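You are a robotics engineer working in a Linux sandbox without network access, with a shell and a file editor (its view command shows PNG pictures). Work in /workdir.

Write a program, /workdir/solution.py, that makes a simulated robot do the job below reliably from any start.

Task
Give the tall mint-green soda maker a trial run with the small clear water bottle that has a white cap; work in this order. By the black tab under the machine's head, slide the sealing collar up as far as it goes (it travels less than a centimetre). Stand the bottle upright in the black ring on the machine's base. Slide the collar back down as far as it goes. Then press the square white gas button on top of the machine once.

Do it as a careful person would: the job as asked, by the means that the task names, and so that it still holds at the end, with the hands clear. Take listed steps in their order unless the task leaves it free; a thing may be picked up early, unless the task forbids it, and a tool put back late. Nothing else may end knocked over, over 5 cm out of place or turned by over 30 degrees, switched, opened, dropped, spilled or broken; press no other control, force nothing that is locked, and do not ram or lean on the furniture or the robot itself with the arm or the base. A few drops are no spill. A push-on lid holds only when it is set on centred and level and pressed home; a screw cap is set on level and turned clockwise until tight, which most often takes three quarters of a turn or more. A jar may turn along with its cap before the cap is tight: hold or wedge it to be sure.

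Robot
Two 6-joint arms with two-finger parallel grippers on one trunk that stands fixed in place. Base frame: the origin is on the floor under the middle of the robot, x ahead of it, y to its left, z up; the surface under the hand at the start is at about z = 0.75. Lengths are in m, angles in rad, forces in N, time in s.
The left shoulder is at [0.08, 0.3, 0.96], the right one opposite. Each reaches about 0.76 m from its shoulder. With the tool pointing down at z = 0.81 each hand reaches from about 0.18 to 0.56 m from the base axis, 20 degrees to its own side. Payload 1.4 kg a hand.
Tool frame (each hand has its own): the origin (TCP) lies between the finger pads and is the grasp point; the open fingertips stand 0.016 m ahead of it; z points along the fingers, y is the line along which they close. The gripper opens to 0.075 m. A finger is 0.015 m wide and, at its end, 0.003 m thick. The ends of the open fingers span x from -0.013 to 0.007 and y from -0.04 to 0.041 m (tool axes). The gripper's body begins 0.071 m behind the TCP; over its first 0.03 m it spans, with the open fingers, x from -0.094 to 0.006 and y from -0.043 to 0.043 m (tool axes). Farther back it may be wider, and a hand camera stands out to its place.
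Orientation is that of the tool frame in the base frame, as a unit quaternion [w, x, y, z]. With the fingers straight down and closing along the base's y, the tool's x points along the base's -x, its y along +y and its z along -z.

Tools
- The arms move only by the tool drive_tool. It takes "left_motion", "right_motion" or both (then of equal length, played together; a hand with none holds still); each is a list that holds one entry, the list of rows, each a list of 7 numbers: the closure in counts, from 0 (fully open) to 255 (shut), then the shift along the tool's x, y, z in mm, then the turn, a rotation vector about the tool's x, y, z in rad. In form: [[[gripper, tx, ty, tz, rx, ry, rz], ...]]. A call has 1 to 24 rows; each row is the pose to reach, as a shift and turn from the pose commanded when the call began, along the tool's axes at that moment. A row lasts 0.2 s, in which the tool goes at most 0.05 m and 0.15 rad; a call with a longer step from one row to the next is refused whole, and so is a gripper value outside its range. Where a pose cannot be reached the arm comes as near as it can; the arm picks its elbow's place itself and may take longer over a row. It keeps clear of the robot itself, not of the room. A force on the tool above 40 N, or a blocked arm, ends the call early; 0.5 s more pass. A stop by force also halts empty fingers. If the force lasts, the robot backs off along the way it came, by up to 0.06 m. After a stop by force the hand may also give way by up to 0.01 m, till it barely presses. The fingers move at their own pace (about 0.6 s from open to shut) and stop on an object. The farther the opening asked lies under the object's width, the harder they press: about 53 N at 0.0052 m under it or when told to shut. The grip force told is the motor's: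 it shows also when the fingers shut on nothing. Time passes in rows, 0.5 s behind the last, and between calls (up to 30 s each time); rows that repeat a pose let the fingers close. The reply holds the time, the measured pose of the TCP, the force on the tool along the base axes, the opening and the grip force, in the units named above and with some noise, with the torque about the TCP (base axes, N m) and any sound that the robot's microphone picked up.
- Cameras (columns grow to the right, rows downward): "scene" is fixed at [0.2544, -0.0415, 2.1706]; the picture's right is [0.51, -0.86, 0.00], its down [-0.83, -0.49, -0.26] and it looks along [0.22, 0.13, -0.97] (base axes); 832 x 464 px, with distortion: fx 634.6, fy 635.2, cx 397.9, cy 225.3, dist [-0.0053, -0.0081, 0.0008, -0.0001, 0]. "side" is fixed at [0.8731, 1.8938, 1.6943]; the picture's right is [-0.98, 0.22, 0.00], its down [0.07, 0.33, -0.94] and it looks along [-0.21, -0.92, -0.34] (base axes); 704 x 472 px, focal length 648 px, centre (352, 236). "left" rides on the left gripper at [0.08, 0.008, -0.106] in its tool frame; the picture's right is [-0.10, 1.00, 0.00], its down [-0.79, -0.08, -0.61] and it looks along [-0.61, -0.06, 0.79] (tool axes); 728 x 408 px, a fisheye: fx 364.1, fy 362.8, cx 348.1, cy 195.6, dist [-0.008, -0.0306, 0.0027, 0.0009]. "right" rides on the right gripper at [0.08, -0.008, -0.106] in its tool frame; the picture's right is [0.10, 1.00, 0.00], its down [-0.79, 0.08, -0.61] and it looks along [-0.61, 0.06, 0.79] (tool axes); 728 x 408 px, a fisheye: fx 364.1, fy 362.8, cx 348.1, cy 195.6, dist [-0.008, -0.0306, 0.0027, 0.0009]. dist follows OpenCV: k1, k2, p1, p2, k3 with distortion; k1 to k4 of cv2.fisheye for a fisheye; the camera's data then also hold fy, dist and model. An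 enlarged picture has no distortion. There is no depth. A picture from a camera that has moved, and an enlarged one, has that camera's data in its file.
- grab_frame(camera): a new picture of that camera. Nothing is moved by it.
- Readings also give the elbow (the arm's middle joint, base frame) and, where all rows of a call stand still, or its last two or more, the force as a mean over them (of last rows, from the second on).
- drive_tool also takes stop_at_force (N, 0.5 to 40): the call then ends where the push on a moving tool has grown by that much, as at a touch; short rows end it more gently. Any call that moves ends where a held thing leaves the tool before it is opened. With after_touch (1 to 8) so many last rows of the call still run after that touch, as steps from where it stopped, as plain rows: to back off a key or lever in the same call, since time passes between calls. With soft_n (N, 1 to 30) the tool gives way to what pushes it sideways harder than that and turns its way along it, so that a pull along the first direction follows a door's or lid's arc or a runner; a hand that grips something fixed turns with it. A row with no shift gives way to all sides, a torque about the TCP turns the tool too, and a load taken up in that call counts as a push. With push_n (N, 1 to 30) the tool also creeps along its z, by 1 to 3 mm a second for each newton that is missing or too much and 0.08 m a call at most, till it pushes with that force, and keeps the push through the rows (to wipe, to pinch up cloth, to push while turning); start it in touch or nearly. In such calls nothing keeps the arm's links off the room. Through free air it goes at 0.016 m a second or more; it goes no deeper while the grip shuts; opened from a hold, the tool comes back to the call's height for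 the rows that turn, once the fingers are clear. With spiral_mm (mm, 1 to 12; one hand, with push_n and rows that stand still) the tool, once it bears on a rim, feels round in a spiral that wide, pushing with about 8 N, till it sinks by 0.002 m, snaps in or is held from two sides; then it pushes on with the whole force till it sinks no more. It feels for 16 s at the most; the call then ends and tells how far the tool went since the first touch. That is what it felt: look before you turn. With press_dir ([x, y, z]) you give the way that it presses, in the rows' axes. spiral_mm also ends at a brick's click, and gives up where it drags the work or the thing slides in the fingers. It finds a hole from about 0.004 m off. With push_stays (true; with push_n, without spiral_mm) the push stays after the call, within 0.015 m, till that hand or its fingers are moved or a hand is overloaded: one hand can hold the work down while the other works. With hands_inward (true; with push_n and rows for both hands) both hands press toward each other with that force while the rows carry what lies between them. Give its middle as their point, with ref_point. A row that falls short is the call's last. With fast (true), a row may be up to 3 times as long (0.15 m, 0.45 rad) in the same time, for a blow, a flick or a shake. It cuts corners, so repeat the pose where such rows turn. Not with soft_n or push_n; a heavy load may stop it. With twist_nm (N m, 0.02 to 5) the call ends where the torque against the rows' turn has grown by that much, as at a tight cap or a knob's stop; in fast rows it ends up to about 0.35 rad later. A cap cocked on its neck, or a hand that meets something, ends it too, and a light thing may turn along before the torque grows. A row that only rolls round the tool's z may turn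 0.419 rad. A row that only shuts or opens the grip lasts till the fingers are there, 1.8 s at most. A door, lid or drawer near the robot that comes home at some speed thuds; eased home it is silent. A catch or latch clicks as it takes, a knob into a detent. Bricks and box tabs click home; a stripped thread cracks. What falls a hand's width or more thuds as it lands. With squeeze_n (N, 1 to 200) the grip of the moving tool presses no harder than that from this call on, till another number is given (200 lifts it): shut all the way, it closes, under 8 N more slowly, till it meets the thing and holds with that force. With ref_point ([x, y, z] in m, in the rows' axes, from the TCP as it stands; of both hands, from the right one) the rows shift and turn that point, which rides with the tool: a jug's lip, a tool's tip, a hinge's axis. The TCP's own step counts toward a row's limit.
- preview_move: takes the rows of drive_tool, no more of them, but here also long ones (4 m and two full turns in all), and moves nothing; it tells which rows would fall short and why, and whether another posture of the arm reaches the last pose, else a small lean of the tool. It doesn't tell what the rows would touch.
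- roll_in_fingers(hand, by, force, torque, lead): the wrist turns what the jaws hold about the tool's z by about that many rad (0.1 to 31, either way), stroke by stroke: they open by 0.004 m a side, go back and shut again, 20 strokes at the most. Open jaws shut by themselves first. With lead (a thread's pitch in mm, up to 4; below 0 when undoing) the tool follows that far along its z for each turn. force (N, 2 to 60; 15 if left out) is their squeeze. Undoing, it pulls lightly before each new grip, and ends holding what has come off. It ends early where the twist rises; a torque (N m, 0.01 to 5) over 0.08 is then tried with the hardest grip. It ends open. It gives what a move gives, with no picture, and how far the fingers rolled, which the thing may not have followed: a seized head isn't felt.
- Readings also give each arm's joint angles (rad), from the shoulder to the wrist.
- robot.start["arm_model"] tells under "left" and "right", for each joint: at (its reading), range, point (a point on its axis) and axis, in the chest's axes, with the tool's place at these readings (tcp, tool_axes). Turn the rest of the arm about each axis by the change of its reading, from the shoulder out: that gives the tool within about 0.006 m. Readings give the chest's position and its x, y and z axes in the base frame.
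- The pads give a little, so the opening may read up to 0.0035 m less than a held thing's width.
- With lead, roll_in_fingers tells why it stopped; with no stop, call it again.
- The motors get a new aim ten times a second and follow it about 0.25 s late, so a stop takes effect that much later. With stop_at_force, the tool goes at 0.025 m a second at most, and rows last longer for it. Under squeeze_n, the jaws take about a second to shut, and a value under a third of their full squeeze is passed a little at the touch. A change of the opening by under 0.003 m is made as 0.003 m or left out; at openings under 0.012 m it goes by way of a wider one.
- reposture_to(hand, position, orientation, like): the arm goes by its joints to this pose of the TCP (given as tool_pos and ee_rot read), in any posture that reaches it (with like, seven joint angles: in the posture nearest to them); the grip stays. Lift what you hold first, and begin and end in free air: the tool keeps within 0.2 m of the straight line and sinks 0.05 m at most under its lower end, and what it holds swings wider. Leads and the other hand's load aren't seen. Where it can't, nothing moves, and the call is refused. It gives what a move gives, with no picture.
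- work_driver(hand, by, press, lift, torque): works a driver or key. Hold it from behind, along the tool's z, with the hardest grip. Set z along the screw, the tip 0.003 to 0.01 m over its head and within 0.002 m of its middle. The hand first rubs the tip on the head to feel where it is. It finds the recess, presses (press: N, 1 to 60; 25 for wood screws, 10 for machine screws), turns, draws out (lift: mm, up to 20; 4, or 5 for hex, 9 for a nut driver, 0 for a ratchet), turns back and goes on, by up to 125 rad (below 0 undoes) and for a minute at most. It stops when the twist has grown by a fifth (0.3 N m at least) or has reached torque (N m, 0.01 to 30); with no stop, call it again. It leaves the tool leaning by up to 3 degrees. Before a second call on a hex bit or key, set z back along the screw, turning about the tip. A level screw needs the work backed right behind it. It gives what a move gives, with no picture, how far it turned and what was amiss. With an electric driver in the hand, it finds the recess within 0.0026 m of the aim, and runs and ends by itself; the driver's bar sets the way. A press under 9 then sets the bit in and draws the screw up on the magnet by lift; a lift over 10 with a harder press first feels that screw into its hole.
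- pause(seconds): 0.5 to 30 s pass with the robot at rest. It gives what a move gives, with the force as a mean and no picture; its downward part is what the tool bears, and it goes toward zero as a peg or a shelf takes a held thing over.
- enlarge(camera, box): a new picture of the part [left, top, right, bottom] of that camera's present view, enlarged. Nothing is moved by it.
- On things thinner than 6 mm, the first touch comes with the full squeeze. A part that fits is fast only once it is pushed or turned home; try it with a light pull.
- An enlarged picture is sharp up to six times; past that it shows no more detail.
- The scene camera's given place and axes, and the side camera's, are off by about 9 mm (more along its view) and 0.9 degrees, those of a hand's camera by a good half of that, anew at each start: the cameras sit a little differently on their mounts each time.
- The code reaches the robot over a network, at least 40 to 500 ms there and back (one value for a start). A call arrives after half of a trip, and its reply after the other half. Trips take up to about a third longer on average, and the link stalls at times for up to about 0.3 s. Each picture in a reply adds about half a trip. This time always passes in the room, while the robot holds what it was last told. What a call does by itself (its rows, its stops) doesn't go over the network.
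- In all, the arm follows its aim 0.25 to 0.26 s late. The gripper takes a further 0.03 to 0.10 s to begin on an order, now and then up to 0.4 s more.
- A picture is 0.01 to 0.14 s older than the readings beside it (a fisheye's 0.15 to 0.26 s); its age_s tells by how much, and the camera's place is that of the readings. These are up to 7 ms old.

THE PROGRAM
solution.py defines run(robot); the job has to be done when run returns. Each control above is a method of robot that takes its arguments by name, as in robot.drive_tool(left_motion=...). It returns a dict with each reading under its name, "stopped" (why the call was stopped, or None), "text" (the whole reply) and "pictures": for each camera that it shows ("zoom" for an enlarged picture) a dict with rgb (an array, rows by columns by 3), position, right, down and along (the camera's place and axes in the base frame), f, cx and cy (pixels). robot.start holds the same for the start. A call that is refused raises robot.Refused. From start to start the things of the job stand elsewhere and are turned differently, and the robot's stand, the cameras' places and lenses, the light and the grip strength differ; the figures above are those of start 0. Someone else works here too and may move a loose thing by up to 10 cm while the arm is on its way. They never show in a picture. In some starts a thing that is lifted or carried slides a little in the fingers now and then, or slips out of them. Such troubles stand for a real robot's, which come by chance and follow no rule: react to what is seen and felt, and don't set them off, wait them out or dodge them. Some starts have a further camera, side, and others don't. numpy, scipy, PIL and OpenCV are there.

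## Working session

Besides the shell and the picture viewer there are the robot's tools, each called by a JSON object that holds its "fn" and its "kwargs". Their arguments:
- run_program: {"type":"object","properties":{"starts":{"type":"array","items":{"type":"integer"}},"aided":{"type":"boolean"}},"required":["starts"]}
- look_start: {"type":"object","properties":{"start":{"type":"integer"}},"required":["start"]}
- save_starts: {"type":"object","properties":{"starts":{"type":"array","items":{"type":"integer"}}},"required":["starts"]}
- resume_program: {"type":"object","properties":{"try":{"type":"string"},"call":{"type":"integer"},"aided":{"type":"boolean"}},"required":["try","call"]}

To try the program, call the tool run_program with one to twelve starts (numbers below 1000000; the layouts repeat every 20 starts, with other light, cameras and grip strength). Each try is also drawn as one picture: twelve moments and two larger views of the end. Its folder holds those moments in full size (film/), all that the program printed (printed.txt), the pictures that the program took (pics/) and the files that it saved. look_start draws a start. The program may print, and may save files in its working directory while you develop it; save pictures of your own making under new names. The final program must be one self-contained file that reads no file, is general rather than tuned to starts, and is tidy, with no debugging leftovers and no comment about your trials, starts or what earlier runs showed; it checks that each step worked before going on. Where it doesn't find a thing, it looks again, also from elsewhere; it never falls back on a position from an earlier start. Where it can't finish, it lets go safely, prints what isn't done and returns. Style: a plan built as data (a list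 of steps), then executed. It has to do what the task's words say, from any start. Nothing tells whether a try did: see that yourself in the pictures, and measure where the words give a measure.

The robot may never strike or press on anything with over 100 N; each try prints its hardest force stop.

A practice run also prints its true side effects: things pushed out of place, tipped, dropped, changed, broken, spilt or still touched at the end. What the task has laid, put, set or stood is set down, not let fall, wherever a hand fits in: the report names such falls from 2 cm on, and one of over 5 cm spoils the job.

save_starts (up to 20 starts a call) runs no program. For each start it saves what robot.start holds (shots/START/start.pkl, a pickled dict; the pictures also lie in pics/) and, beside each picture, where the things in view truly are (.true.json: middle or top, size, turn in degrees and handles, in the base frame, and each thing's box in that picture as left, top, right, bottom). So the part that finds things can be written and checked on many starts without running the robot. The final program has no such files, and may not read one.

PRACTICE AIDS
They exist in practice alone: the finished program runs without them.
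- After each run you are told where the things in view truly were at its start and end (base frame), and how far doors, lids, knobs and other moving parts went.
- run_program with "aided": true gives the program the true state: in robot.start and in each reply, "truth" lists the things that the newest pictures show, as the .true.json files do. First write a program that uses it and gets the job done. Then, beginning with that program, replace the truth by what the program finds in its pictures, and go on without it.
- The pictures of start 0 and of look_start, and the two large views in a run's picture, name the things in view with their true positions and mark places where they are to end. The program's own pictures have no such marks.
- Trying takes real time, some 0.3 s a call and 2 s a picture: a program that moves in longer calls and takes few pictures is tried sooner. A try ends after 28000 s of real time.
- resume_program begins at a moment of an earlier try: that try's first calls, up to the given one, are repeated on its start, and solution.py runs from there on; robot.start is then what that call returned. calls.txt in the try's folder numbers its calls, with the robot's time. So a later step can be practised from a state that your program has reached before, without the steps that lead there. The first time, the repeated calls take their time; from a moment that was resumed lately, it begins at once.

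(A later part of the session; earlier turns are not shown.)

```bash
cd /workdir/dev && cat a_vision.py
```

```text
"""Trial run of the soda maker: collar up, bottle into the ring, collar down, gas button once.

The machine, the bottle and the fingers are found by fitting their outlines to the pictures.
The same fits tell where each hand truly is. Poses are 4 x 4 matrices in the base frame; the
machine's own frame has its origin in the middle of the ring, x to its back and z up.
"""
from collections import namedtuple
from itertools import chain, product

import cv2
import numpy as np
from scipy.spatial.transform import Rotation

rad = np.radians
X, Y, Z = np.eye(3)

TABLE_Z = 0.75

# The machine, in its own frame.
BASE_THICKNESS = 0.014
BASE = ((-0.06, -0.06, -BASE_THICKNESS), (0.16, 0.06, 0.0))
RING_INNER, RING_OUTER, RING_HEIGHT = 0.0412, 0.0467, 0.003
COLUMN = ((0.074, -0.054, 0.0), (0.152, 0.054, 0.32))
POSTS, POST_RADIUS = ((0.08, 0.048), (0.08, -0.048)), 0.006
HEAD = ((-0.035, -0.057, 0.263), (0.078, 0.057, 0.322))
DISPLAY = ((-0.035, 0.0, 0.292), 0.0302, 0.0112)
GAS_LABEL = ((0.0805, 0.0, 0.136), 0.0148, 0.0076)
BUTTON = ((-0.015, -0.025, 0.322), (0.035, 0.025, 0.33))
TAB = ((-0.075, -0.016, 0.2365), (-0.03, 0.016, 0.2415))
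GASKET_RADIUS, GASKET_Z = 0.024, 0.233
COLLAR_TRAVEL = 0.0075

# The bottle, from the middle of its foot.
BOTTLE_RADIUS, WATER_RADIUS, WATER_Z = 0.031, 0.0298, 0.115
SHOULDER_Z, NECK_RADIUS, CAP_RADIUS, CAP_Z, BOTTLE_HEIGHT = 0.131, 0.0125, 0.016, 0.18, 0.2
BOTTLE_WEIGHT = 5.0

# A finger's outline in the tool frame: (x, z) of its inner face, (thickness, z) of its underside.
FULL_GAP = 0.075
FINGER_FACE = ((0.004, 0.0175), (-0.008, 0.012), (-0.0234, -0.008), (-0.0374, -0.03), (-0.0437, -0.038))
FINGER_BACK = ((0.0027, 0.014), (0.0066, -0.01), (0.0167, -0.035), (0.0249, -0.055))

# The corners of the open hand, from its camera round the fingertip to its wrist: (x, half width, z).
HAND = ((0.1, 0.03, -0.1), (0.006, 0.063, -0.06), (0.0, 0.041, 0.016), (-0.04, 0.054, -0.035),
        (-0.094, 0.05, -0.07), (-0.135, 0.035, -0.135))


# ---------------------------------------------------------------- poses

def unit(v):
    return v / np.linalg.norm(v, axis=-1, keepdims=True)


def pose_of(place=(0, 0, 0), turn=(0, 0, 0)):
    """A pose from a place and a rotation vector."""
    pose = np.eye(4)
    pose[:3, :3] = Rotation.from_rotvec(turn).as_matrix()
    pose[:3, 3] = place
    return pose


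def turn_of(pose):
    return Rotation.from_matrix(pose[:3, :3]).as_rotvec()


def inverse(pose):
    return np.linalg.inv(pose)


def carry(pose, points):
    return np.asarray(points, float) @ pose[:3, :3].T + pose[:3, 3]


def about(pivot, turn, shift=(0, 0, 0)):
    """The motion that turns about a pivot and then shifts."""
    return pose_of(np.add(pivot, shift), turn) @ pose_of(np.negative(pivot))


def moved(pose, turn, shift):
    """A pose turned about its own place and shifted, along the base axes."""
    return about(pose[:3, 3], turn, shift) @ pose


def way(start, end):
    """The turn and the shift that move one pose to another."""
    return turn_of(end @ inverse(start)), end[:3, 3] - start[:3, 3]


def levelling(pose, pivot, height):
    """The least turn about the pivot, and the rise, that stand a pose upright at a height."""
    axis = np.cross(pose[:3, 2], Z)
    motion = about(pivot, axis / np.sinc(lean_of(pose) / np.pi))
    return pose_of(Z * (height - (motion @ pose)[2, 3])) @ motion


def lean_of(pose):
    return np.arccos(np.clip(pose[2, 2], -1, 1))


def box_distance(points, box):
    return np.linalg.norm(np.maximum(np.maximum(np.subtract(box[0], points), np.subtract(points, box[1])), 0), axis=-1)


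def bearing(v):
    return np.arctan2(v[1], v[0])


def ahead(heading):
    return np.array([np.cos(heading), np.sin(heading), 0.0])


def facing(place, heading, pitch):
    """A tool pose whose fingers close level and point along a heading, pitched down."""
    return pose_of(place, Z * heading) @ pose_of(turn=Y * (np.pi / 2 + pitch))


def sideways(place, heading, pitch):
    """The same with the hand rolled: one finger over the other, the camera on the right."""
    return facing(place, heading, pitch) @ pose_of(turn=-Z * np.pi / 2)


# ---------------------------------------------------------------- outlines

MINT, DARK, PALE, EITHER = range(4)
Edges = namedtuple("Edges", "points along outward kind")


def join(parts):
    return Edges(*(np.concatenate(field) for field in zip(*parts)))


def only(edges, keep):
    return Edges(*(field[keep] for field in edges))


def segment(a, b, outward, kind, spacing):
    a, b = np.array(a, float), np.array(b, float)
    n = max(2, round(np.linalg.norm(b - a) / spacing))
    points = a + np.outer((np.arange(n) + 0.5) / n, b - a)
    return Edges(points, np.tile(unit(b - a), (n, 1)), np.tile(outward, (n, 1)), np.full(n, kind))


def rod_sides(a, b, radius, eye, kind, spacing, sector=()):
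    """The two lines along which a round rod is seen to end, where they lie in a sector."""
    a, b = np.array(a, float), np.array(b, float)
    along = unit(b - a)
    to_eye = eye - a - along * ((eye - a) @ along)
    sine = min(radius / np.linalg.norm(to_eye), 1.0)
    across = np.cross(along, unit(to_eye)) * np.sqrt(1 - sine ** 2)
    normals = (unit(to_eye) * sine + across, unit(to_eye) * sine - across)
    return [segment(a + radius * n, b + radius * n, n, kind, spacing)
            for n in normals if all(n @ side > 0 for side in sector)]


def box_outline(box, rounding, eye, kind, spacing, axes=(0, 1)):
    low, high = np.add(box[0], rounding), np.subtract(box[1], rounding)
    parts = []
    for axis in axes:
        u, v = np.delete(np.eye(3), axis, 0)
        for sector in ((u, v), (u, -v), (-u, v), (-u, -v)):
            a = np.where(sum(sector) > 0, high, low)
            b = np.where(np.arange(3) == axis, high, a)
            parts += rod_sides(a, b, rounding, eye, kind, spacing, sector)
    return parts


def front_panel(panel, eye, kind):
    """The border of a panel that faces the machine's front."""
    middle, u, v = np.array(panel[0]), panel[1] * Y, panel[2] * Z
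    if unit(eye - middle) @ X > -0.25:
        return []
    return [segment(middle + a - b, middle + a + b, unit(a), kind, 0.004)
            for a, b in ((u, v), (-u, v), (v, u), (-v, u))]


def rim(radius, z, eye, near, outward, kind, n):
    """The near or far half of a level circle; outward is +1, -1 (radial) or a direction."""
    angles = bearing(eye) + (0 if near else np.pi) + np.linspace(-1.35, 1.35, n)
    radial = np.column_stack([np.cos(angles), np.sin(angles), np.zeros(n)])
    outward = radial * outward if np.isscalar(outward) else np.tile(outward, (n, 1))
    return Edges(radial * radius + Z * z, np.cross(Z, radial), outward, np.full(n, kind))


def behind_box(points, eye, box, margin):
    ray = eye - points + 1e-9
    a, b = (np.subtract(box[0], margin) - points) / ray, (np.add(box[1], margin) - points) / ray
    return np.maximum(a, b).min(1) > np.maximum(np.minimum(a, b).max(1), 0)


def behind_can(points, eye, middle, radius, low, high):
    ray, start = eye - points + 1e-9, points[:, :2] - middle
    a, b = (ray[:, :2] ** 2).sum(1), (start * ray[:, :2]).sum(1)
    root = np.sqrt(np.maximum(b * b - a * ((start ** 2).sum(1) - radius ** 2), 0))
    ends = np.array([low - points[:, 2], high - points[:, 2]]) / ray[:, 2]
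    enter = np.maximum(np.maximum((-b - root) / a, ends.min(0)), 0)
    return np.minimum(np.minimum((-b + root) / a, ends.max(0)), 1) > enter


def behind_collar(points, eye):
    sweep = (TAB[0], np.add(TAB[1], Z * COLLAR_TRAVEL))
    return behind_box(points, eye, sweep, 0.002) | behind_can(points, eye, (0, 0), 0.028, GASKET_Z, 0.252)


def machine_outline(eye):
    """The edges of the machine's fixed parts that show from a place in its frame."""
    low = box_outline(BASE, 0.006, eye, MINT, 0.009)
    if unit(eye)[2] > 0.12:
        low += [rim(RING_OUTER, 0, eye, True, 1, DARK, 16), rim(RING_OUTER, RING_HEIGHT, eye, False, 1, DARK, 16),
                rim(RING_INNER, RING_HEIGHT, eye, True, -1, DARK, 16), rim(RING_INNER, 0, eye, False, -1, DARK, 16)]
    for post in POSTS:
        low += rod_sides((*post, 0.03), (*post, 0.25), POST_RADIUS, eye, MINT, 0.012)
    low = join(low + front_panel(GAS_LABEL, eye, MINT))
    hidden = behind_box(low.points, eye, HEAD, -0.002)
    for post in POSTS:
        hidden |= behind_can(low.points, eye, post, POST_RADIUS - 0.001, 0, 0.26)
    high = box_outline(HEAD, 0.015, eye, MINT, 0.008, (0, 1, 2)) + front_panel(DISPLAY, eye, PALE)
    if unit(eye - BUTTON[1])[2] > 0.25:
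        high += box_outline(BUTTON, 0.001, eye, PALE, 0.005)
    edges = join([only(low, ~hidden)] + high)
    gas_cylinder = behind_can(edges.points, eye, (0.116, 0), 0.034, 0, 0.315)
    return only(edges, ~gas_cylinder & ~behind_collar(edges.points, eye))


def machine_beside(foot):
    """The machine's outline without what a bottle hides that stands at a place in its frame."""
    def outline(eye):
        edges = machine_outline(eye)
        return only(edges, ~behind_can(edges.points, eye, foot[:2], BOTTLE_RADIUS + 0.003, foot[2], foot[2] + CAP_Z))
    return outline


def collar_outline(eye):
    """The edges of the tab and of the gasket under the collar, with the collar down."""
    gasket = only(rim(GASKET_RADIUS, GASKET_Z, eye, eye[2] > GASKET_Z, -Z, DARK, 18), slice(2, -2))
    return join(box_outline(TAB, 0.002, eye, DARK, 0.003) + [gasket])


def bottle_outline(eye):
    """The edges of the bottle's body, water level and cap; from low down, also of its shoulders and neck."""
    side = (BOTTLE_RADIUS + WATER_RADIUS) / 2
    parts = rod_sides(Z * 0.008, Z * WATER_Z, side, eye, EITHER, 0.005)
    parts += rod_sides(Z * CAP_Z, Z * BOTTLE_HEIGHT, CAP_RADIUS, eye, EITHER, 0.003)
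    slope = unit(eye - Z * WATER_Z)[2]
    water = PALE if slope > 0.7 else EITHER
    if slope > 0.1:
        parts += [rim(WATER_RADIUS, WATER_Z, eye, True, -Z, water, 14)]
    parts += [rim(WATER_RADIUS, WATER_Z, eye, slope < 0, Z, water, 14),
              rim(WATER_RADIUS, 0.001, eye, True, -Z, EITHER, 12)]
    cap = [rim(CAP_RADIUS, BOTTLE_HEIGHT, eye, eye[2] < BOTTLE_HEIGHT, Z, EITHER, 10),
           rim(CAP_RADIUS, CAP_Z, eye, True, -Z, EITHER, 8)]
    if unit(eye - Z * CAP_Z)[2] < -0.25:
        cap[1:] = [rim(NECK_RADIUS, CAP_Z, eye, near, 1, DARK, 10) for near in (True, False)]
    if slope < 0.25:
        parts += [segment(out * BOTTLE_RADIUS + Z * SHOULDER_Z, out * NECK_RADIUS + Z * (CAP_Z - 0.003), out, EITHER,
                          0.005) for out in (ahead(bearing(eye) + 1.5), ahead(bearing(eye) - 1.5))]
    body = join(parts)
    under_cap = behind_can(body.points, eye, (0, 0), CAP_RADIUS - 0.001, CAP_Z - 0.008, BOTTLE_HEIGHT)
    return join([only(body, ~under_cap)] + cap)


def finger_corners(side, gap):
    face = [(x, side * gap / 2, z) for x, z in FINGER_FACE]
    back = [(0.006, side * (gap / 2 + thickness), z) for thickness, z in FINGER_BACK]
    return face, back


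def fingers_outline(_eye):
    """The edges of the open fingers as their hand's camera sees them."""
    parts = []
    for side in (1, -1):
        face, back = finger_corners(side, FULL_GAP)
        parts += [segment(a, b, -side * Y, DARK, 0.002) for a, b in zip(face, face[1:])]
        parts += [segment(a, b, side * Y, DARK, 0.002) for a, b in zip(back, back[1:])]
        parts += [segment(face[0], (0.004, back[0][1], face[0][2]), Z, DARK, 0.0006)]
    return join(parts)


# ---------------------------------------------------------------- pictures

class View:
    """A picture with its camera; maps holds each pixel's greenness and log brightness."""

    def __init__(self, picture):
        self.rgb = picture["rgb"]
        self.place = np.eye(4)
        axes = np.column_stack([picture[name] for name in ("right", "down", "along")])
        self.place[:3] = np.column_stack([Rotation.from_matrix(axes).as_matrix(), picture["position"]])
        self.focal = np.array([picture["f"], picture.get("fy", picture["f"])])
        self.centre = np.array([picture["cx"], picture["cy"]])
        self.fisheye = picture.get("model") == "fisheye"
        self.dist = np.asarray(picture.get("dist", np.zeros(5)), float)
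        smooth = cv2.GaussianBlur(self.rgb.astype(np.float32), (0, 0), 0.7)
        red, green = smooth[..., 0], smooth[..., 1]
        self.maps = np.dstack([(green - red) / (green + red + 40), np.log(smooth.mean(2) + 25)])
        self.clear = np.zeros(self.rgb.shape[:2], np.uint8)
        self.clear[3:-3, 3:-3] = 1

    @property
    def eye(self):
        return self.place[:3, 3]

    def pixels(self, points):
        seen = carry(inverse(self.place), points)
        across = np.linalg.norm(seen[..., :2], axis=-1) + 1e-12
        angle = np.minimum(np.arctan2(across, seen[..., 2]), 1.3 if self.fisheye else 0.95)
        if self.fisheye:
            radius = angle * np.polyval([*self.dist[::-1], 1], angle ** 2)
        else:
            radius = np.tan(angle) * np.polyval([*self.dist[[4, 1, 0]], 1], np.tan(angle) ** 2)
        return seen[..., :2] * (radius / across)[..., None] * self.focal + self.centre

    def block(self, corners):
        """Marks what lies behind a convex body as not to be used."""
        corners = np.asarray(corners)
        between = ((corners[:, None] + corners) / 2).reshape(-1, 3)
        hull = cv2.convexHull(self.pixels(between).astype(np.int32))
        cv2.fillPoly(self.clear, [hull], 0)
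        cv2.polylines(self.clear, [hull], True, 0, 5)

    def shows(self, pixels):
        return lookup(self.clear, pixels) > 0

    def trace(self, edges, pose):
        """The edges' pixels, and the directions there in which they face outward."""
        pixels = self.pixels(carry(pose, edges.points))
        along = self.pixels(carry(pose, edges.points + 1e-4 * edges.along)) - pixels
        normals = unit(along[:, ::-1] * (1, -1) + 1e-12)
        outward = self.pixels(carry(pose, edges.points + 1e-4 * edges.outward)) - pixels
        return pixels, normals * np.where((outward * normals).sum(1) < 0, -1, 1)[:, None]

    def slopes(self, blur):
        maps = cv2.GaussianBlur(self.maps, (0, 0), blur)
        slopes = np.dstack([cv2.Sobel(maps, -1, 1, 0), cv2.Sobel(maps, -1, 0, 1)]) * (blur * 2.5 / 8)
        return slopes * self.clear[..., None]


def lookup(image, pixels):
    grid = pixels.reshape(len(pixels), -1, 2).astype(np.float32)
    found = cv2.remap(image, grid[..., 0], grid[..., 1], cv2.INTER_LINEAR)
    return found.reshape(pixels.shape[:-1] + image.shape[2:])


def strength(change, kind):
    """How well an outward change of (greenness, brightness) suits each kind of edge."""
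    green, bright, kind = change[..., 0] / 0.05, change[..., 1] / 0.13, kind[:, None]
    return np.select([kind == MINT, kind == DARK, kind == PALE], [-green, bright, -bright], np.hypot(green, bright))


def rough_scores(slopes, pixels, normals, kind):
    """For edges placed in many ways (pixels: edge, way, 2), how well each way fits."""
    slope = lookup(slopes, pixels)
    dx, dy = normals[:, None, :1], normals[:, None, 1:]
    across, along = slope[..., :2] * dx + slope[..., 2:] * dy, slope[..., 2:] * dx - slope[..., :2] * dy
    clutter = strength(along, np.full(len(kind), EITHER))
    return np.tanh(strength(across, kind) / (1.5 + 2 * clutter)).sum(0)


def nearest_edges(view, pixels, normals, kind, reach):
    """For each outline point, the offset of the best edge within reach, and its weight."""
    steps = np.arange(-reach - 1.5, reach + 1.6, 0.5)
    line = pixels[:, None] + steps[:, None] * normals[:, None]
    aside = normals[:, None, ::-1] * (2, -2)
    profile = sum(lookup(view.maps, line + k * aside) for k in (-1, 0, 1)) / 3
    response = strength(profile[:, 4:] - profile[:, :-4], kind)
    before, here, after, steps = response[:, :-2], response[:, 1:-1], response[:, 2:], steps[3:-3]
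    merit = (here > before) * (here >= after) * (here > 0.5) * np.tanh(here / 2)
    best = np.arange(len(pixels)), (merit * np.exp(-0.5 * (steps / reach) ** 2)).argmax(1)
    bend = np.minimum(before[best] - 2 * here[best] + after[best], -1e-6)
    offsets = steps[best[1]] + np.clip(0.25 * (before[best] - after[best]) / bend, -0.5, 0.5)
    return offsets, merit[best]


# ---------------------------------------------------------------- fitting

Fit = namedtuple("Fit", "pose share hits merit")


class Fitter:
    """Fits an outline to views.

    The guessed pose may turn about a pivot and shift, by about the given spreads. These are one
    number, or one each for the direction of the heading, the one to its left and the upright.
    """

    def __init__(self, views, outline, guess, pivot, turn, shift, heading=0.0):
        self.views, self.outline, self.guess, self.pivot = views, outline, guess, pivot
        self.spread = np.r_[np.broadcast_to(turn, 3), np.broadcast_to(shift, 3)]
        self.axes = pose_of(turn=Z * heading)[:3, :3].T

    def pose(self, state):
        return about(self.pivot, *(state * self.spread).reshape(2, 3) @ self.axes) @ self.guess

    def visible(self, view, pose):
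        edges = self.outline(carry(inverse(pose), view.eye))
        pixels, normals = view.trace(edges, pose)
        shown = view.shows(pixels)
        return only(edges, shown), pixels[shown], normals[shown]

    def solve(self, state, marks, slack):
        """Moves the pose so that outline points meet their marks, along the normals."""
        def misses(trial):
            pose = self.pose(trial)
            return np.concatenate([((view.pixels(carry(pose, points)) - pixels) * normals).sum(1)
                                   for view, points, pixels, normals, _ in marks])

        for _ in range(3):
            miss = misses(state)
            slope = np.array([misses(state + step) - miss for step in 1e-3 * np.eye(6)]) / 1e-3
            weight = np.concatenate([mark[-1] for mark in marks]) / (1 + (miss / slack) ** 2) / (1 + slack) ** 2
            state = state - np.linalg.solve((slope * weight) @ slope.T + np.eye(6), (slope * weight) @ miss + state)
        return state

    def refine(self, state, reaches=(7, 5, 3, 2.5)):
        for reach in reaches:
            marks, agree = [], []
            for view in self.views:
                edges, pixels, normals = self.visible(view, self.pose(state))
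                if len(pixels):
                    offsets, weight = nearest_edges(view, pixels, normals, edges.kind, reach)
                    marks.append((view, edges.points, pixels + offsets[:, None] * normals, normals, weight))
                    agree.extend(np.sqrt(weight) * np.exp(-0.5 * (offsets / 1.3) ** 2))
            if not marks:
                return Fit(self.guess, 0.0, 0.0, -np.inf)
            state = self.solve(state, marks, reach / 3.5)
        return Fit(self.pose(state), np.mean(agree), np.sum(agree), np.sum(agree) - 0.5 * state @ state)

    def rough_states(self, count):
        """Slides, rolls and scales the outline over the first view; gives the best few starts."""
        view, step = self.views[0], 3
        edges, pixels, normals = self.visible(view, self.guess)
        if len(pixels) < 20:
            return []
        middle = carry(self.guess, edges.points.mean(0))
        distance = np.linalg.norm(middle - view.eye)
        turn, shift = self.spread[:3].max(), self.spread[3:].max()
        span = 2 * view.focal[0] * np.hypot(turn * np.linalg.norm(middle - self.pivot), shift) / distance
        line = np.arange(-(min(span, 75) // step + 1), min(span, 75) // step + 2) * step
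        shifts = np.stack(np.meshgrid(line, line), -1).reshape(-1, 2)
        slopes, centre, trials = view.slopes(step * 0.8), pixels.mean(0), []
        for roll in np.arange(-round(turn / 0.025), round(turn / 0.025) + 1) * 0.04:
            for scale in 1 + np.arange(-round(shift / distance / 0.035), round(shift / distance / 0.035) + 1) * 0.05:
                warp = scale * pose_of(turn=Z * roll)[:2, :2]
                placed = ((pixels - centre) @ warp.T + centre)[:, None] + shifts
                scores = rough_scores(slopes, placed, normals, edges.kind)
                trials += [(scores[k], placed[:, k].copy()) for k in np.argsort(-scores)[:8]]
        chosen = []
        for _, placed in sorted(trials, key=lambda trial: -trial[0]):
            if len(chosen) < count and all(np.abs(placed - other).max() > 8 for other in chosen):
                chosen.append(placed)
        weight = np.ones(len(pixels))
        return [self.solve(np.zeros(6), [(view, edges.points, placed, normals, weight)], 5) for placed in chosen]

    def best(self):
        fits = [self.refine(state) for state in [np.zeros(6)] + self.rough_states(5)]
        return max(fits, key=lambda fit: fit.merit)


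def table_spots(spacing=0.008):
    x, y = np.meshgrid(np.arange(0.28, 0.96, spacing), np.arange(-0.62, 0.5, spacing))
    return np.column_stack([x.ravel(), y.ravel(), np.full(x.size, TABLE_Z)])


def likely_poses(view, outline, spots, yaws, count):
    """The upright poses, among spots and yaws, at which an outline fits a view best."""
    scale = view.focal[0] / np.linalg.norm(np.median(spots, 0) - view.eye) if len(spots) else 0
    slopes, cells, trials = view.slopes(max(1.2, 0.003 * scale)), np.floor(spots[:, :2] / 0.08), []
    for cell in np.unique(cells, axis=0):
        group = spots[(cells == cell).all(1)]
        for yaw in yaws:
            pose = pose_of(group.mean(0), Z * yaw)
            edges = outline(carry(inverse(pose), view.eye))
            placed = view.pixels(carry(pose, edges.points)[:, None] + group - group.mean(0))
            scores = rough_scores(slopes, placed, view.trace(edges, pose)[1], edges.kind) / len(edges.kind)
            trials += [(scores[k], group[k], yaw) for k in np.argsort(-scores)[:3]]
    chosen = []
    for _, spot, yaw in sorted(trials, key=lambda trial: -trial[0]):
        if len(chosen) < count and all(np.linalg.norm(spot - other[:3, 3]) > 0.03 for other in chosen):
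            chosen.append(pose_of(spot, Z * yaw))
    return chosen


def likely_machines(view):
    """Candidate poses of the machine: where its head would stand, the picture must be mint."""
    spots = table_spots() + Z * BASE_THICKNESS
    inside_head = [(0.02 + 0.035 * np.cos(a), 0.04 * np.sin(a), 0.292) for a in np.arange(8) * np.pi / 4]
    green = lookup(view.maps, view.pixels(spots + np.array(inside_head)[:, None]))[..., 0]
    mint = ((green > 0.08) & (green < 0.55)).mean(0) >= 0.5
    return likely_poses(view, machine_outline, spots[mint], rad(np.arange(-48, 49, 8)), 3)


def likely_bottles(view, spots):
    """Candidate poses of the standing bottle: its cap and water must be pale."""
    pixels = view.pixels(spots + Z * np.array([WATER_Z - 0.003, BOTTLE_HEIGHT - 0.005])[:, None, None])
    green, bright = lookup(view.maps, pixels).transpose(2, 0, 1)
    pale = (np.abs(green) < 0.15) & (bright > np.median(view.maps[..., 1]) - 0.2)
    return likely_poses(view, bottle_outline, spots[pale.all(0)], [0.0], 4)
```

{"fn": "run_program", "kwargs": {"starts": [1,4,6,7,9,11], "aided": true}}

```text
start 1: the program ran to its end; ended at 276 s after 313 calls; force stops 0; side effects: none; picture: runs/015_start1/film.png
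truly, at the start (base frame, m): soda maker sealing collar middle [0.586, 0.08, 1.002], slid to 0.0075 (shut 0.0, open 0.008); spring water bottle middle [0.571, -0.095, 0.85], turned 46.0 degrees; soda maker stand top [0.6, 0.08, 0.764], turned -90.0 degrees; soda maker gas button middle [0.61, 0.08, 1.088], slid to -0.0 (shut 0.0, open 0.004); red napkin middle [0.45, -0.4, 0.752], its own corners [[0.526, -0.477, 0.751], [0.527, -0.47, 0.752], [0.521, -0.472, 0.753], [0.52, -0.473, 0.754]], 26% lying open; red napkin middle [0.449, 0.501, 0.75], its own corners [[0.605, 0.343, 0.751], [0.607, 0.644, 0.755], [0.303, 0.653, 0.751], [0.301, 0.351, 0.751]], 100% lying open; chewable vitamin tablet middle [0.72, 0.322, 0.757], turned 90.0 degrees; chewable vitamin tablet middle [0.72, 0.35, 0.757], turned 90.0 degrees; little tablet dish middle [0.72, 0.35, 0.756], turned 90.0 degrees; chewable vitamin tablet middle [0.72, 0.378, 0.757], turned 90.0 degrees; soda maker middle [0.65, 0.08, 0.922], turned -90.0 degrees; sunday pill box lid middle [0.713, 0.486, 0.778], turned to -0.0 degrees (shut 0.0, open 110.0); saturday pill box lid middle [0.713, 0.524, 0.778], turned to -0.0 degrees (shut 0.0, open 110.0); friday pill box lid middle [0.713, 0.562, 0.778], turned to -0.0 degrees (shut 0.0, open 110.0); thursday pill box lid middle [0.713, 0.6, 0.778], turned to -0.0 degrees (shut 0.0, open 110.0)
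truly, at the end (base frame, m): soda maker sealing collar middle [0.586, 0.08, 1.002], slid to 0.0075 (shut 0.0, open 0.008); spring water bottle middle [0.597, 0.082, 0.864], turned 131.0 degrees; soda maker stand top [0.6, 0.08, 0.764], turned -90.0 degrees; soda maker gas button middle [0.61, 0.08, 1.089], slid to -0.0 (shut 0.0, open 0.004); red napkin middle [0.45, -0.4, 0.752], its own corners [[0.526, -0.477, 0.751], [0.527, -0.47, 0.752], [0.521, -0.472, 0.753], [0.52, -0.473, 0.754]], 26% lying open; red napkin middle [0.449, 0.501, 0.75], its own corners [[0.605, 0.343, 0.751], [0.607, 0.644, 0.755], [0.303, 0.653, 0.751], [0.301, 0.351, 0.751]], 100% lying open; soda maker middle [0.65, 0.08, 0.922], turned -90.0 degrees
truly, parts that move: soda maker sealing collar slides from 0 (shut) to 8 (open) mm: 7.5 at the start, -0 to 7.5 on the way, 7.5 at the end; soda maker gas button slides from 0 (shut) to 4 (open) mm: -0 at the start, -0 to 4 on the way, -0 at the end; sunday pill box lid turns from 0 (shut) to 110 (open) degrees: -0 at the start, -0 to -0 on the way, -0 at the end; saturday pill box lid turns from 0 (shut) to 110 (open) degrees: -0 at the start, -0 to -0 on the way, -0 at the end; friday pill box lid turns from 0 (shut) to 110 (open) degrees: -0 at the start, -0 to -0 on the way, -0 at the end; thursday pill box lid turns from 0 (shut) to 110 (open) degrees: -0 at the start, -0 to -0 on the way, -0 at the end; radio volume knob turns from 0 (shut) to 270 (open) degrees: 0 at the start, 0 to 0 on the way, 0 at the end; radio tuning knob turns from 0 (shut) to 270 (open) degrees: 0 at the start, 0 to 0 on the way, 0 at the end
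6 Done: find the soda maker
82 Done: slide the collar up
126 Trouble: the right hand doesn't get to its place.
135 Trouble: the right hand doesn't get to its place.
206 Done: stand the bottle in the ring
246 Done: slide the collar down
276 Done: press the gas button

start 4: the program ran to its end; ended at 236 s after 235 calls; force stops 0; side effects: none; picture: runs/015_start4/film.png
truly, at the start (base frame, m): soda maker sealing collar middle [0.586, 0.08, 1.002], slid to 0.0075 (shut 0.0, open 0.008); spring water bottle middle [0.522, -0.068, 0.85], turned -133.0 degrees; soda maker stand top [0.6, 0.08, 0.764], turned -90.0 degrees; soda maker gas button middle [0.61, 0.08, 1.088], slid to -0.0 (shut 0.0, open 0.004); red napkin middle [0.45, -0.4, 0.752], its own corners [[0.526, -0.477, 0.751], [0.527, -0.47, 0.752], [0.521, -0.472, 0.753], [0.52, -0.473, 0.754]], 26% lying open; red napkin middle [0.449, 0.501, 0.75], its own corners [[0.605, 0.343, 0.751], [0.607, 0.644, 0.755], [0.303, 0.653, 0.751], [0.301, 0.351, 0.751]], 100% lying open; chewable vitamin tablet middle [0.72, 0.322, 0.757], turned 90.0 degrees; chewable vitamin tablet middle [0.72, 0.35, 0.757], turned 90.0 degrees; little tablet dish middle [0.72, 0.35, 0.756], turned 90.0 degrees; chewable vitamin tablet middle [0.72, 0.378, 0.757], turned 90.0 degrees; soda maker middle [0.65, 0.08, 0.922], turned -90.0 degrees; sunday pill box lid middle [0.713, 0.486, 0.778], turned to -0.0 degrees (shut 0.0, open 110.0); saturday pill box lid middle [0.713, 0.524, 0.778], turned to -0.0 degrees (shut 0.0, open 110.0); friday pill box lid middle [0.713, 0.562, 0.778], turned to -0.0 degrees (shut 0.0, open 110.0); thursday pill box lid middle [0.713, 0.6, 0.778], turned to -0.0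 degrees (shut 0.0, open 110.0)
truly, at the end (base frame, m): soda maker sealing collar middle [0.586, 0.08, 1.002], slid to 0.0075 (shut 0.0, open 0.008); spring water bottle middle [0.598, 0.083, 0.864], turned -102.0 degrees; soda maker stand top [0.6, 0.08, 0.764], turned -90.0 degrees; soda maker gas button middle [0.61, 0.08, 1.089], slid to -0.0 (shut 0.0, open 0.004); red napkin middle [0.45, -0.4, 0.752], its own corners [[0.526, -0.477, 0.751], [0.527, -0.47, 0.752], [0.521, -0.472, 0.753], [0.52, -0.473, 0.754]], 26% lying open; red napkin middle [0.449, 0.501, 0.75], its own corners [[0.605, 0.343, 0.751], [0.607, 0.644, 0.755], [0.303, 0.653, 0.751], [0.301, 0.351, 0.751]], 100% lying open; soda maker middle [0.65, 0.08, 0.922], turned -90.0 degrees
truly, parts that move: soda maker sealing collar slides from 0 (shut) to 8 (open) mm: 7.5 at the start, -0 to 7.5 on the way, 7.5 at the end; soda maker gas button slides from 0 (shut) to 4 (open) mm: -0 at the start, -0 to 4 on the way, -0 at the end; sunday pill box lid turns from 0 (shut) to 110 (open) degrees: -0 at the start, -0 to -0 on the way, -0 at the end; saturday pill box lid turns from 0 (shut) to 110 (open) degrees: -0 at the start, -0 to -0 on the way, -0 at the end; friday pill box lid turns from 0 (shut) to 110 (open) degrees: -0 at the start, -0 to -0 on the way, -0 at the end; thursday pill box lid turns from 0 (shut) to 110 (open) degrees: -0 at the start, -0 to -0 on the way, -0 at the end; radio volume knob turns from 0 (shut) to 270 (open) degrees: 0 at the start, 0 to 0 on the way, 0 at the end; radio tuning knob turns from 0 (shut) to 270 (open) degrees: 0 at the start, 0 to 0 on the way, 0 at the end
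6 Done: find the soda maker
94 Done: slide the collar up
158 Done: stand the bottle in the ring
204 Done: slide the collar down
236 Done: press the gas button

start 6: the program ran to its end; ended at 271 s after 224 calls; force stops 0; side effects: none; picture: runs/015_start6/film.png
truly, at the start (base frame, m): soda maker sealing collar middle [0.636, 0.08, 1.002], slid to 0.0075 (shut 0.0, open 0.008); spring water bottle middle [0.52, -0.092, 0.85], turned 128.0 degrees; soda maker stand top [0.65, 0.08, 0.764], turned -90.0 degrees; soda maker gas button middle [0.66, 0.08, 1.088], slid to -0.0 (shut 0.0, open 0.004); red napkin middle [0.5, -0.4, 0.752], its own corners [[0.576, -0.477, 0.751], [0.577, -0.47, 0.752], [0.571, -0.472, 0.753], [0.57, -0.473, 0.754]], 26% lying open; red napkin middle [0.499, 0.501, 0.75], its own corners [[0.655, 0.343, 0.751], [0.657, 0.644, 0.755], [0.353, 0.653, 0.751], [0.351, 0.351, 0.751]], 100% lying open; chewable vitamin tablet middle [0.77, 0.322, 0.757], turned 90.0 degrees; chewable vitamin tablet middle [0.77, 0.35, 0.757], turned 90.0 degrees; little tablet dish middle [0.77, 0.35, 0.756], turned 90.0 degrees; soda maker middle [0.7, 0.08, 0.922], turned -90.0 degrees; chewable vitamin tablet middle [0.77, 0.378, 0.757], turned 90.0 degrees; sunday pill box lid middle [0.763, 0.486, 0.778], turned to -0.0 degrees (shut 0.0, open 110.0); saturday pill box lid middle [0.763, 0.524, 0.778], turned to -0.0 degrees (shut 0.0, open 110.0)
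truly, at the end (base frame, m): soda maker sealing collar middle [0.636, 0.08, 1.002], slid to 0.0075 (shut 0.0, open 0.008); spring water bottle middle [0.648, 0.083, 0.864], turned 162.0 degrees; soda maker stand top [0.65, 0.08, 0.764], turned -90.0 degrees; soda maker gas button middle [0.66, 0.08, 1.089], slid to -0.0 (shut 0.0, open 0.004); red napkin middle [0.5, -0.4, 0.752], its own corners [[0.576, -0.477, 0.751], [0.577, -0.47, 0.752], [0.571, -0.472, 0.753], [0.57, -0.473, 0.754]], 26% lying open; red napkin middle [0.499, 0.501, 0.75], its own corners [[0.655, 0.343, 0.751], [0.657, 0.644, 0.755], [0.353, 0.653, 0.751], [0.351, 0.351, 0.751]], 100% lying open
truly, parts that move: soda maker sealing collar slides from 0 (shut) to 8 (open) mm: 7.5 at the start, -0 to 7.5 on the way, 7.5 at the end; soda maker gas button slides from 0 (shut) to 4 (open) mm: -0 at the start, -0 to 4 on the way, -0 at the end; sunday pill box lid turns from 0 (shut) to 110 (open) degrees: -0 at the start, -0 to -0 on the way, -0 at the end; saturday pill box lid turns from 0 (shut) to 110 (open) degrees: -0 at the start, -0 to -0 on the way, -0 at the end; friday pill box lid turns from 0 (shut) to 110 (open) degrees: -0 at the start, -0 to -0 on the way, -0 at the end; radio volume knob turns from 0 (shut) to 270 (open) degrees: 0 at the start, 0 to 0 on the way, 0 at the end; radio tuning knob turns from 0 (shut) to 270 (open) degrees: 0 at the start, 0 to 0 on the way, 0 at the end; thursday pill box lid turns from 0 (shut) to 110 (open) degrees: -0 at the start, -0 to -0 on the way, -0 at the end
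7 Done: find the soda maker
98 Done: slide the collar up
184 Done: stand the bottle in the ring
234 Done: slide the collar down
271 Done: press the gas button

start 7: the program ran to its end; ended at 387 s after 287 calls; force stops 0; side effects: none; picture: runs/015_start7/film.png
truly, at the start (base frame, m): soda maker sealing collar middle [0.586, 0.08, 1.002], slid to 0.0075 (shut 0.0, open 0.008); spring water bottle middle [0.603, -0.239, 0.85], turned 20.0 degrees; soda maker stand top [0.6, 0.08, 0.764], turned -90.0 degrees; soda maker gas button middle [0.61, 0.08, 1.088], slid to -0.0 (shut 0.0, open 0.004); red napkin middle [0.45, -0.4, 0.752], its own corners [[0.526, -0.477, 0.751], [0.527, -0.47, 0.752], [0.521, -0.472, 0.753], [0.52, -0.473, 0.754]], 26% lying open; red napkin middle [0.449, 0.501, 0.75], its own corners [[0.605, 0.343, 0.751], [0.607, 0.644, 0.755], [0.303, 0.653, 0.751], [0.301, 0.351, 0.751]], 100% lying open; chewable vitamin tablet middle [0.72, 0.322, 0.757], turned 90.0 degrees; chewable vitamin tablet middle [0.72, 0.35, 0.757], turned 90.0 degrees; little tablet dish middle [0.72, 0.35, 0.756], turned 90.0 degrees; chewable vitamin tablet middle [0.72, 0.378, 0.757], turned 90.0 degrees; soda maker middle [0.65, 0.08, 0.922], turned -90.0 degrees; sunday pill box lid middle [0.713, 0.486, 0.778], turned to -0.0 degrees (shut 0.0, open 110.0); saturday pill box lid middle [0.713, 0.524, 0.778], turned to -0.0 degrees (shut 0.0, open 110.0); friday pill box lid middle [0.713, 0.562, 0.778], turned to -0.0 degrees (shut 0.0, open 110.0); thursday pill box lid middle [0.713, 0.6, 0.778], turned to -0.0 degrees (shut 0.0, open 110.0)
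truly, at the end (base frame, m): soda maker sealing collar middle [0.586, 0.08, 1.002], slid to 0.0075 (shut 0.0, open 0.008); spring water bottle middle [0.598, 0.083, 0.864], turned 73.0 degrees; soda maker stand top [0.6, 0.08, 0.764], turned -90.0 degrees; soda maker gas button middle [0.61, 0.08, 1.089], slid to -0.0 (shut 0.0, open 0.004); red napkin middle [0.45, -0.4, 0.752], its own corners [[0.526, -0.477, 0.751], [0.527, -0.47, 0.752], [0.521, -0.472, 0.753], [0.52, -0.473, 0.754]], 26% lying open; red napkin middle [0.449, 0.501, 0.75], its own corners [[0.605, 0.343, 0.751], [0.607, 0.644, 0.755], [0.303, 0.653, 0.751], [0.301, 0.351, 0.751]], 100% lying open; soda maker middle [0.65, 0.08, 0.922], turned -90.0 degrees
truly, parts that move: soda maker sealing collar slides from 0 (shut) to 8 (open) mm: 7.5 at the start, -0 to 7.5 on the way, 7.5 at the end; soda maker gas button slides from 0 (shut) to 4 (open) mm: -0 at the start, -0 to 4 on the way, -0 at the end; sunday pill box lid turns from 0 (shut) to 110 (open) degrees: -0 at the start, -0 to -0 on the way, -0 at the end; saturday pill box lid turns from 0 (shut) to 110 (open) degrees: -0 at the start, -0 to -0 on the way, -0 at the end; friday pill box lid turns from 0 (shut) to 110 (open) degrees: -0 at the start, -0 to -0 on the way, -0 at the end; thursday pill box lid turns from 0 (shut) to 110 (open) degrees: -0 at the start, -0 to -0 on the way, -0 at the end; radio volume knob turns from 0 (shut) to 270 (open) degrees: 0 at the start, 0 to 0 on the way, 0 at the end; radio tuning knob turns from 0 (shut) to 270 (open) degrees: 0 at the start, 0 to 0 on the way, 0 at the end
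9 Done: find the soda maker
107 Trouble: it doesn't give way to 32 N.
206 Done: slide the collar up
295 Done: stand the bottle in the ring
349 Done: slide the collar down
387 Done: press the gas button

start 9: the program ran to its end; ended at 221 s after 241 calls; force stops 0; side effects: none; picture: runs/015_start9/film.png
truly, at the start (base frame, m): soda maker sealing collar middle [0.536, 0.13, 1.002], slid to 0.0075 (shut 0.0, open 0.008); spring water bottle middle [0.515, -0.041, 0.85], turned -8.0 degrees; soda maker stand top [0.55, 0.13, 0.764], turned -90.0 degrees; soda maker gas button middle [0.56, 0.13, 1.088], slid to -0.0 (shut 0.0, open 0.004); red napkin middle [0.4, -0.35, 0.752], its own corners [[0.476, -0.427, 0.751], [0.477, -0.42, 0.752], [0.471, -0.422, 0.753], [0.47, -0.423, 0.754]], 26% lying open; red napkin middle [0.399, 0.551, 0.75], its own corners [[0.555, 0.393, 0.751], [0.557, 0.694, 0.755], [0.253, 0.703, 0.751], [0.251, 0.401, 0.751]], 100% lying open; soda maker middle [0.6, 0.13, 0.922], turned -90.0 degrees; chewable vitamin tablet middle [0.67, 0.372, 0.757], turned 90.0 degrees; chewable vitamin tablet middle [0.67, 0.4, 0.757], turned 90.0 degrees; little tablet dish middle [0.67, 0.4, 0.756], turned 90.0 degrees; chewable vitamin tablet middle [0.67, 0.428, 0.757], turned 90.0 degrees; sunday pill box lid middle [0.663, 0.536, 0.778], turned to -0.0 degrees (shut 0.0, open 110.0); saturday pill box lid middle [0.663, 0.574, 0.778], turned to -0.0 degrees (shut 0.0, open 110.0); friday pill box lid middle [0.663, 0.612, 0.778], turned to -0.0 degrees (shut 0.0, open 110.0)
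truly, at the end (base frame, m): soda maker sealing collar middle [0.536, 0.13, 1.002], slid to 0.0075 (shut 0.0, open 0.008); spring water bottle middle [0.547, 0.135, 0.864], turned 22.0 degrees; soda maker stand top [0.55, 0.13, 0.764], turned -90.0 degrees; soda maker gas button middle [0.56, 0.13, 1.089], slid to -0.0 (shut 0.0, open 0.004); red napkin middle [0.4, -0.35, 0.752], its own corners [[0.476, -0.427, 0.751], [0.477, -0.42, 0.752], [0.471, -0.422, 0.753], [0.47, -0.423, 0.754]], 26% lying open; soda maker middle [0.6, 0.13, 0.922], turned -90.0 degrees; red napkin middle [0.399, 0.551, 0.75], its own corners [[0.555, 0.393, 0.751], [0.557, 0.694, 0.755], [0.253, 0.703, 0.751], [0.251, 0.401, 0.751]], 100% lying open; chewable vitamin tablet middle [0.67, 0.372, 0.757], turned 90.0 degrees; chewable vitamin tablet middle [0.67, 0.4, 0.757], turned 90.0 degrees; little tablet dish middle [0.67, 0.4, 0.756], turned 90.0 degrees
truly, parts that move: soda maker sealing collar slides from 0 (shut) to 8 (open) mm: 7.5 at the start, -0 to 7.5 on the way, 7.5 at the end; soda maker gas button slides from 0 (shut) to 4 (open) mm: -0 at the start, -0 to 4 on the way, -0 at the end; sunday pill box lid turns from 0 (shut) to 110 (open) degrees: -0 at the start, -0 to -0 on the way, -0 at the end; saturday pill box lid turns from 0 (shut) to 110 (open) degrees: -0 at the start, -0 to -0 on the way, -0 at the end; friday pill box lid turns from 0 (shut) to 110 (open) degrees: -0 at the start, -0 to -0 on the way, -0 at the end; radio volume knob turns from 0 (shut) to 270 (open) degrees: 0 at the start, 0 to 0 on the way, 0 at the end; radio tuning knob turns from 0 (shut) to 270 (open) degrees: 0 at the start, 0 to 0 on the way, 0 at the end; thursday pill box lid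 turns from 0 (shut) to 110 (open) degrees: -0 at the start, -0 to -0 on the way, -0 at the end
6 Done: find the soda maker
86 Done: slide the collar up
147 Done: stand the bottle in the ring
190 Done: slide the collar down
221 Done: press the gas button

start 11: the program ran to its end; ended at 248 s after 254 calls; force stops 0; side effects: none; picture: runs/015_start11/film.png
truly, at the start (base frame, m): soda maker sealing collar middle [0.586, 0.08, 1.002], slid to 0.0075 (shut 0.0, open 0.008); spring water bottle middle [0.622, -0.224, 0.85], turned -141.0 degrees; soda maker stand top [0.6, 0.08, 0.764], turned -90.0 degrees; soda maker gas button middle [0.61, 0.08, 1.088], slid to -0.0 (shut 0.0, open 0.004); red napkin middle [0.45, -0.4, 0.752], its own corners [[0.526, -0.477, 0.751], [0.527, -0.47, 0.752], [0.521, -0.472, 0.753], [0.52, -0.473, 0.754]], 26% lying open; red napkin middle [0.449, 0.501, 0.75], its own corners [[0.605, 0.343, 0.751], [0.607, 0.644, 0.755], [0.303, 0.653, 0.751], [0.301, 0.351, 0.751]], 100% lying open; chewable vitamin tablet middle [0.72, 0.322, 0.757], turned 90.0 degrees; chewable vitamin tablet middle [0.72, 0.35, 0.757], turned 90.0 degrees; little tablet dish middle [0.72, 0.35, 0.756], turned 90.0 degrees; chewable vitamin tablet middle [0.72, 0.378, 0.757], turned 90.0 degrees; soda maker middle [0.65, 0.08, 0.922], turned -90.0 degrees; sunday pill box lid middle [0.713, 0.486, 0.778], turned to -0.0 degrees (shut 0.0, open 110.0); saturday pill box lid middle [0.713, 0.524, 0.778], turned to -0.0 degrees (shut 0.0, open 110.0); friday pill box lid middle [0.713, 0.562, 0.778], turned to -0.0 degrees (shut 0.0, open 110.0); thursday pill box lid middle [0.713, 0.6, 0.778], turned to -0.0 degrees (shut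 0.0, open 110.0)
truly, at the end (base frame, m): soda maker sealing collar middle [0.586, 0.08, 1.002], slid to 0.0075 (shut 0.0, open 0.008); spring water bottle middle [0.598, 0.084, 0.864], turned -91.0 degrees; soda maker stand top [0.6, 0.08, 0.764], turned -90.0 degrees; soda maker gas button middle [0.61, 0.08, 1.089], slid to -0.0 (shut 0.0, open 0.004); red napkin middle [0.45, -0.4, 0.752], its own corners [[0.526, -0.477, 0.751], [0.527, -0.47, 0.752], [0.521, -0.472, 0.753], [0.52, -0.473, 0.754]], 26% lying open; red napkin middle [0.449, 0.501, 0.75], its own corners [[0.605, 0.343, 0.751], [0.607, 0.644, 0.755], [0.303, 0.653, 0.751], [0.301, 0.351, 0.751]], 100% lying open; soda maker middle [0.65, 0.08, 0.922], turned -90.0 degrees
truly, parts that move: soda maker sealing collar slides from 0 (shut) to 8 (open) mm: 7.5 at the start, -0 to 7.5 on the way, 7.5 at the end; soda maker gas button slides from 0 (shut) to 4 (open) mm: -0 at the start, -0 to 4 on the way, -0 at the end; sunday pill box lid turns from 0 (shut) to 110 (open) degrees: -0 at the start, -0 to -0 on the way, -0 at the end; saturday pill box lid turns from 0 (shut) to 110 (open) degrees: -0 at the start, -0 to -0 on the way, -0 at the end; friday pill box lid turns from 0 (shut) to 110 (open) degrees: -0 at the start, -0 to -0 on the way, -0 at the end; thursday pill box lid turns from 0 (shut) to 110 (open) degrees: -0 at the start, -0 to -0 on the way, -0 at the end; radio volume knob turns from 0 (shut) to 270 (open) degrees: 0 at the start, 0 to 0 on the way, 0 at the end; radio tuning knob turns from 0 (shut) to 270 (open) degrees: 0 at the start, 0 to 0 on the way, 0 at the end
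6 Done: find the soda maker
82 Done: slide the collar up
98 Trouble: the bottle isn't where it was.
175 Done: stand the bottle in the ring
215 Done: slide the collar down
247 Done: press the gas button
```

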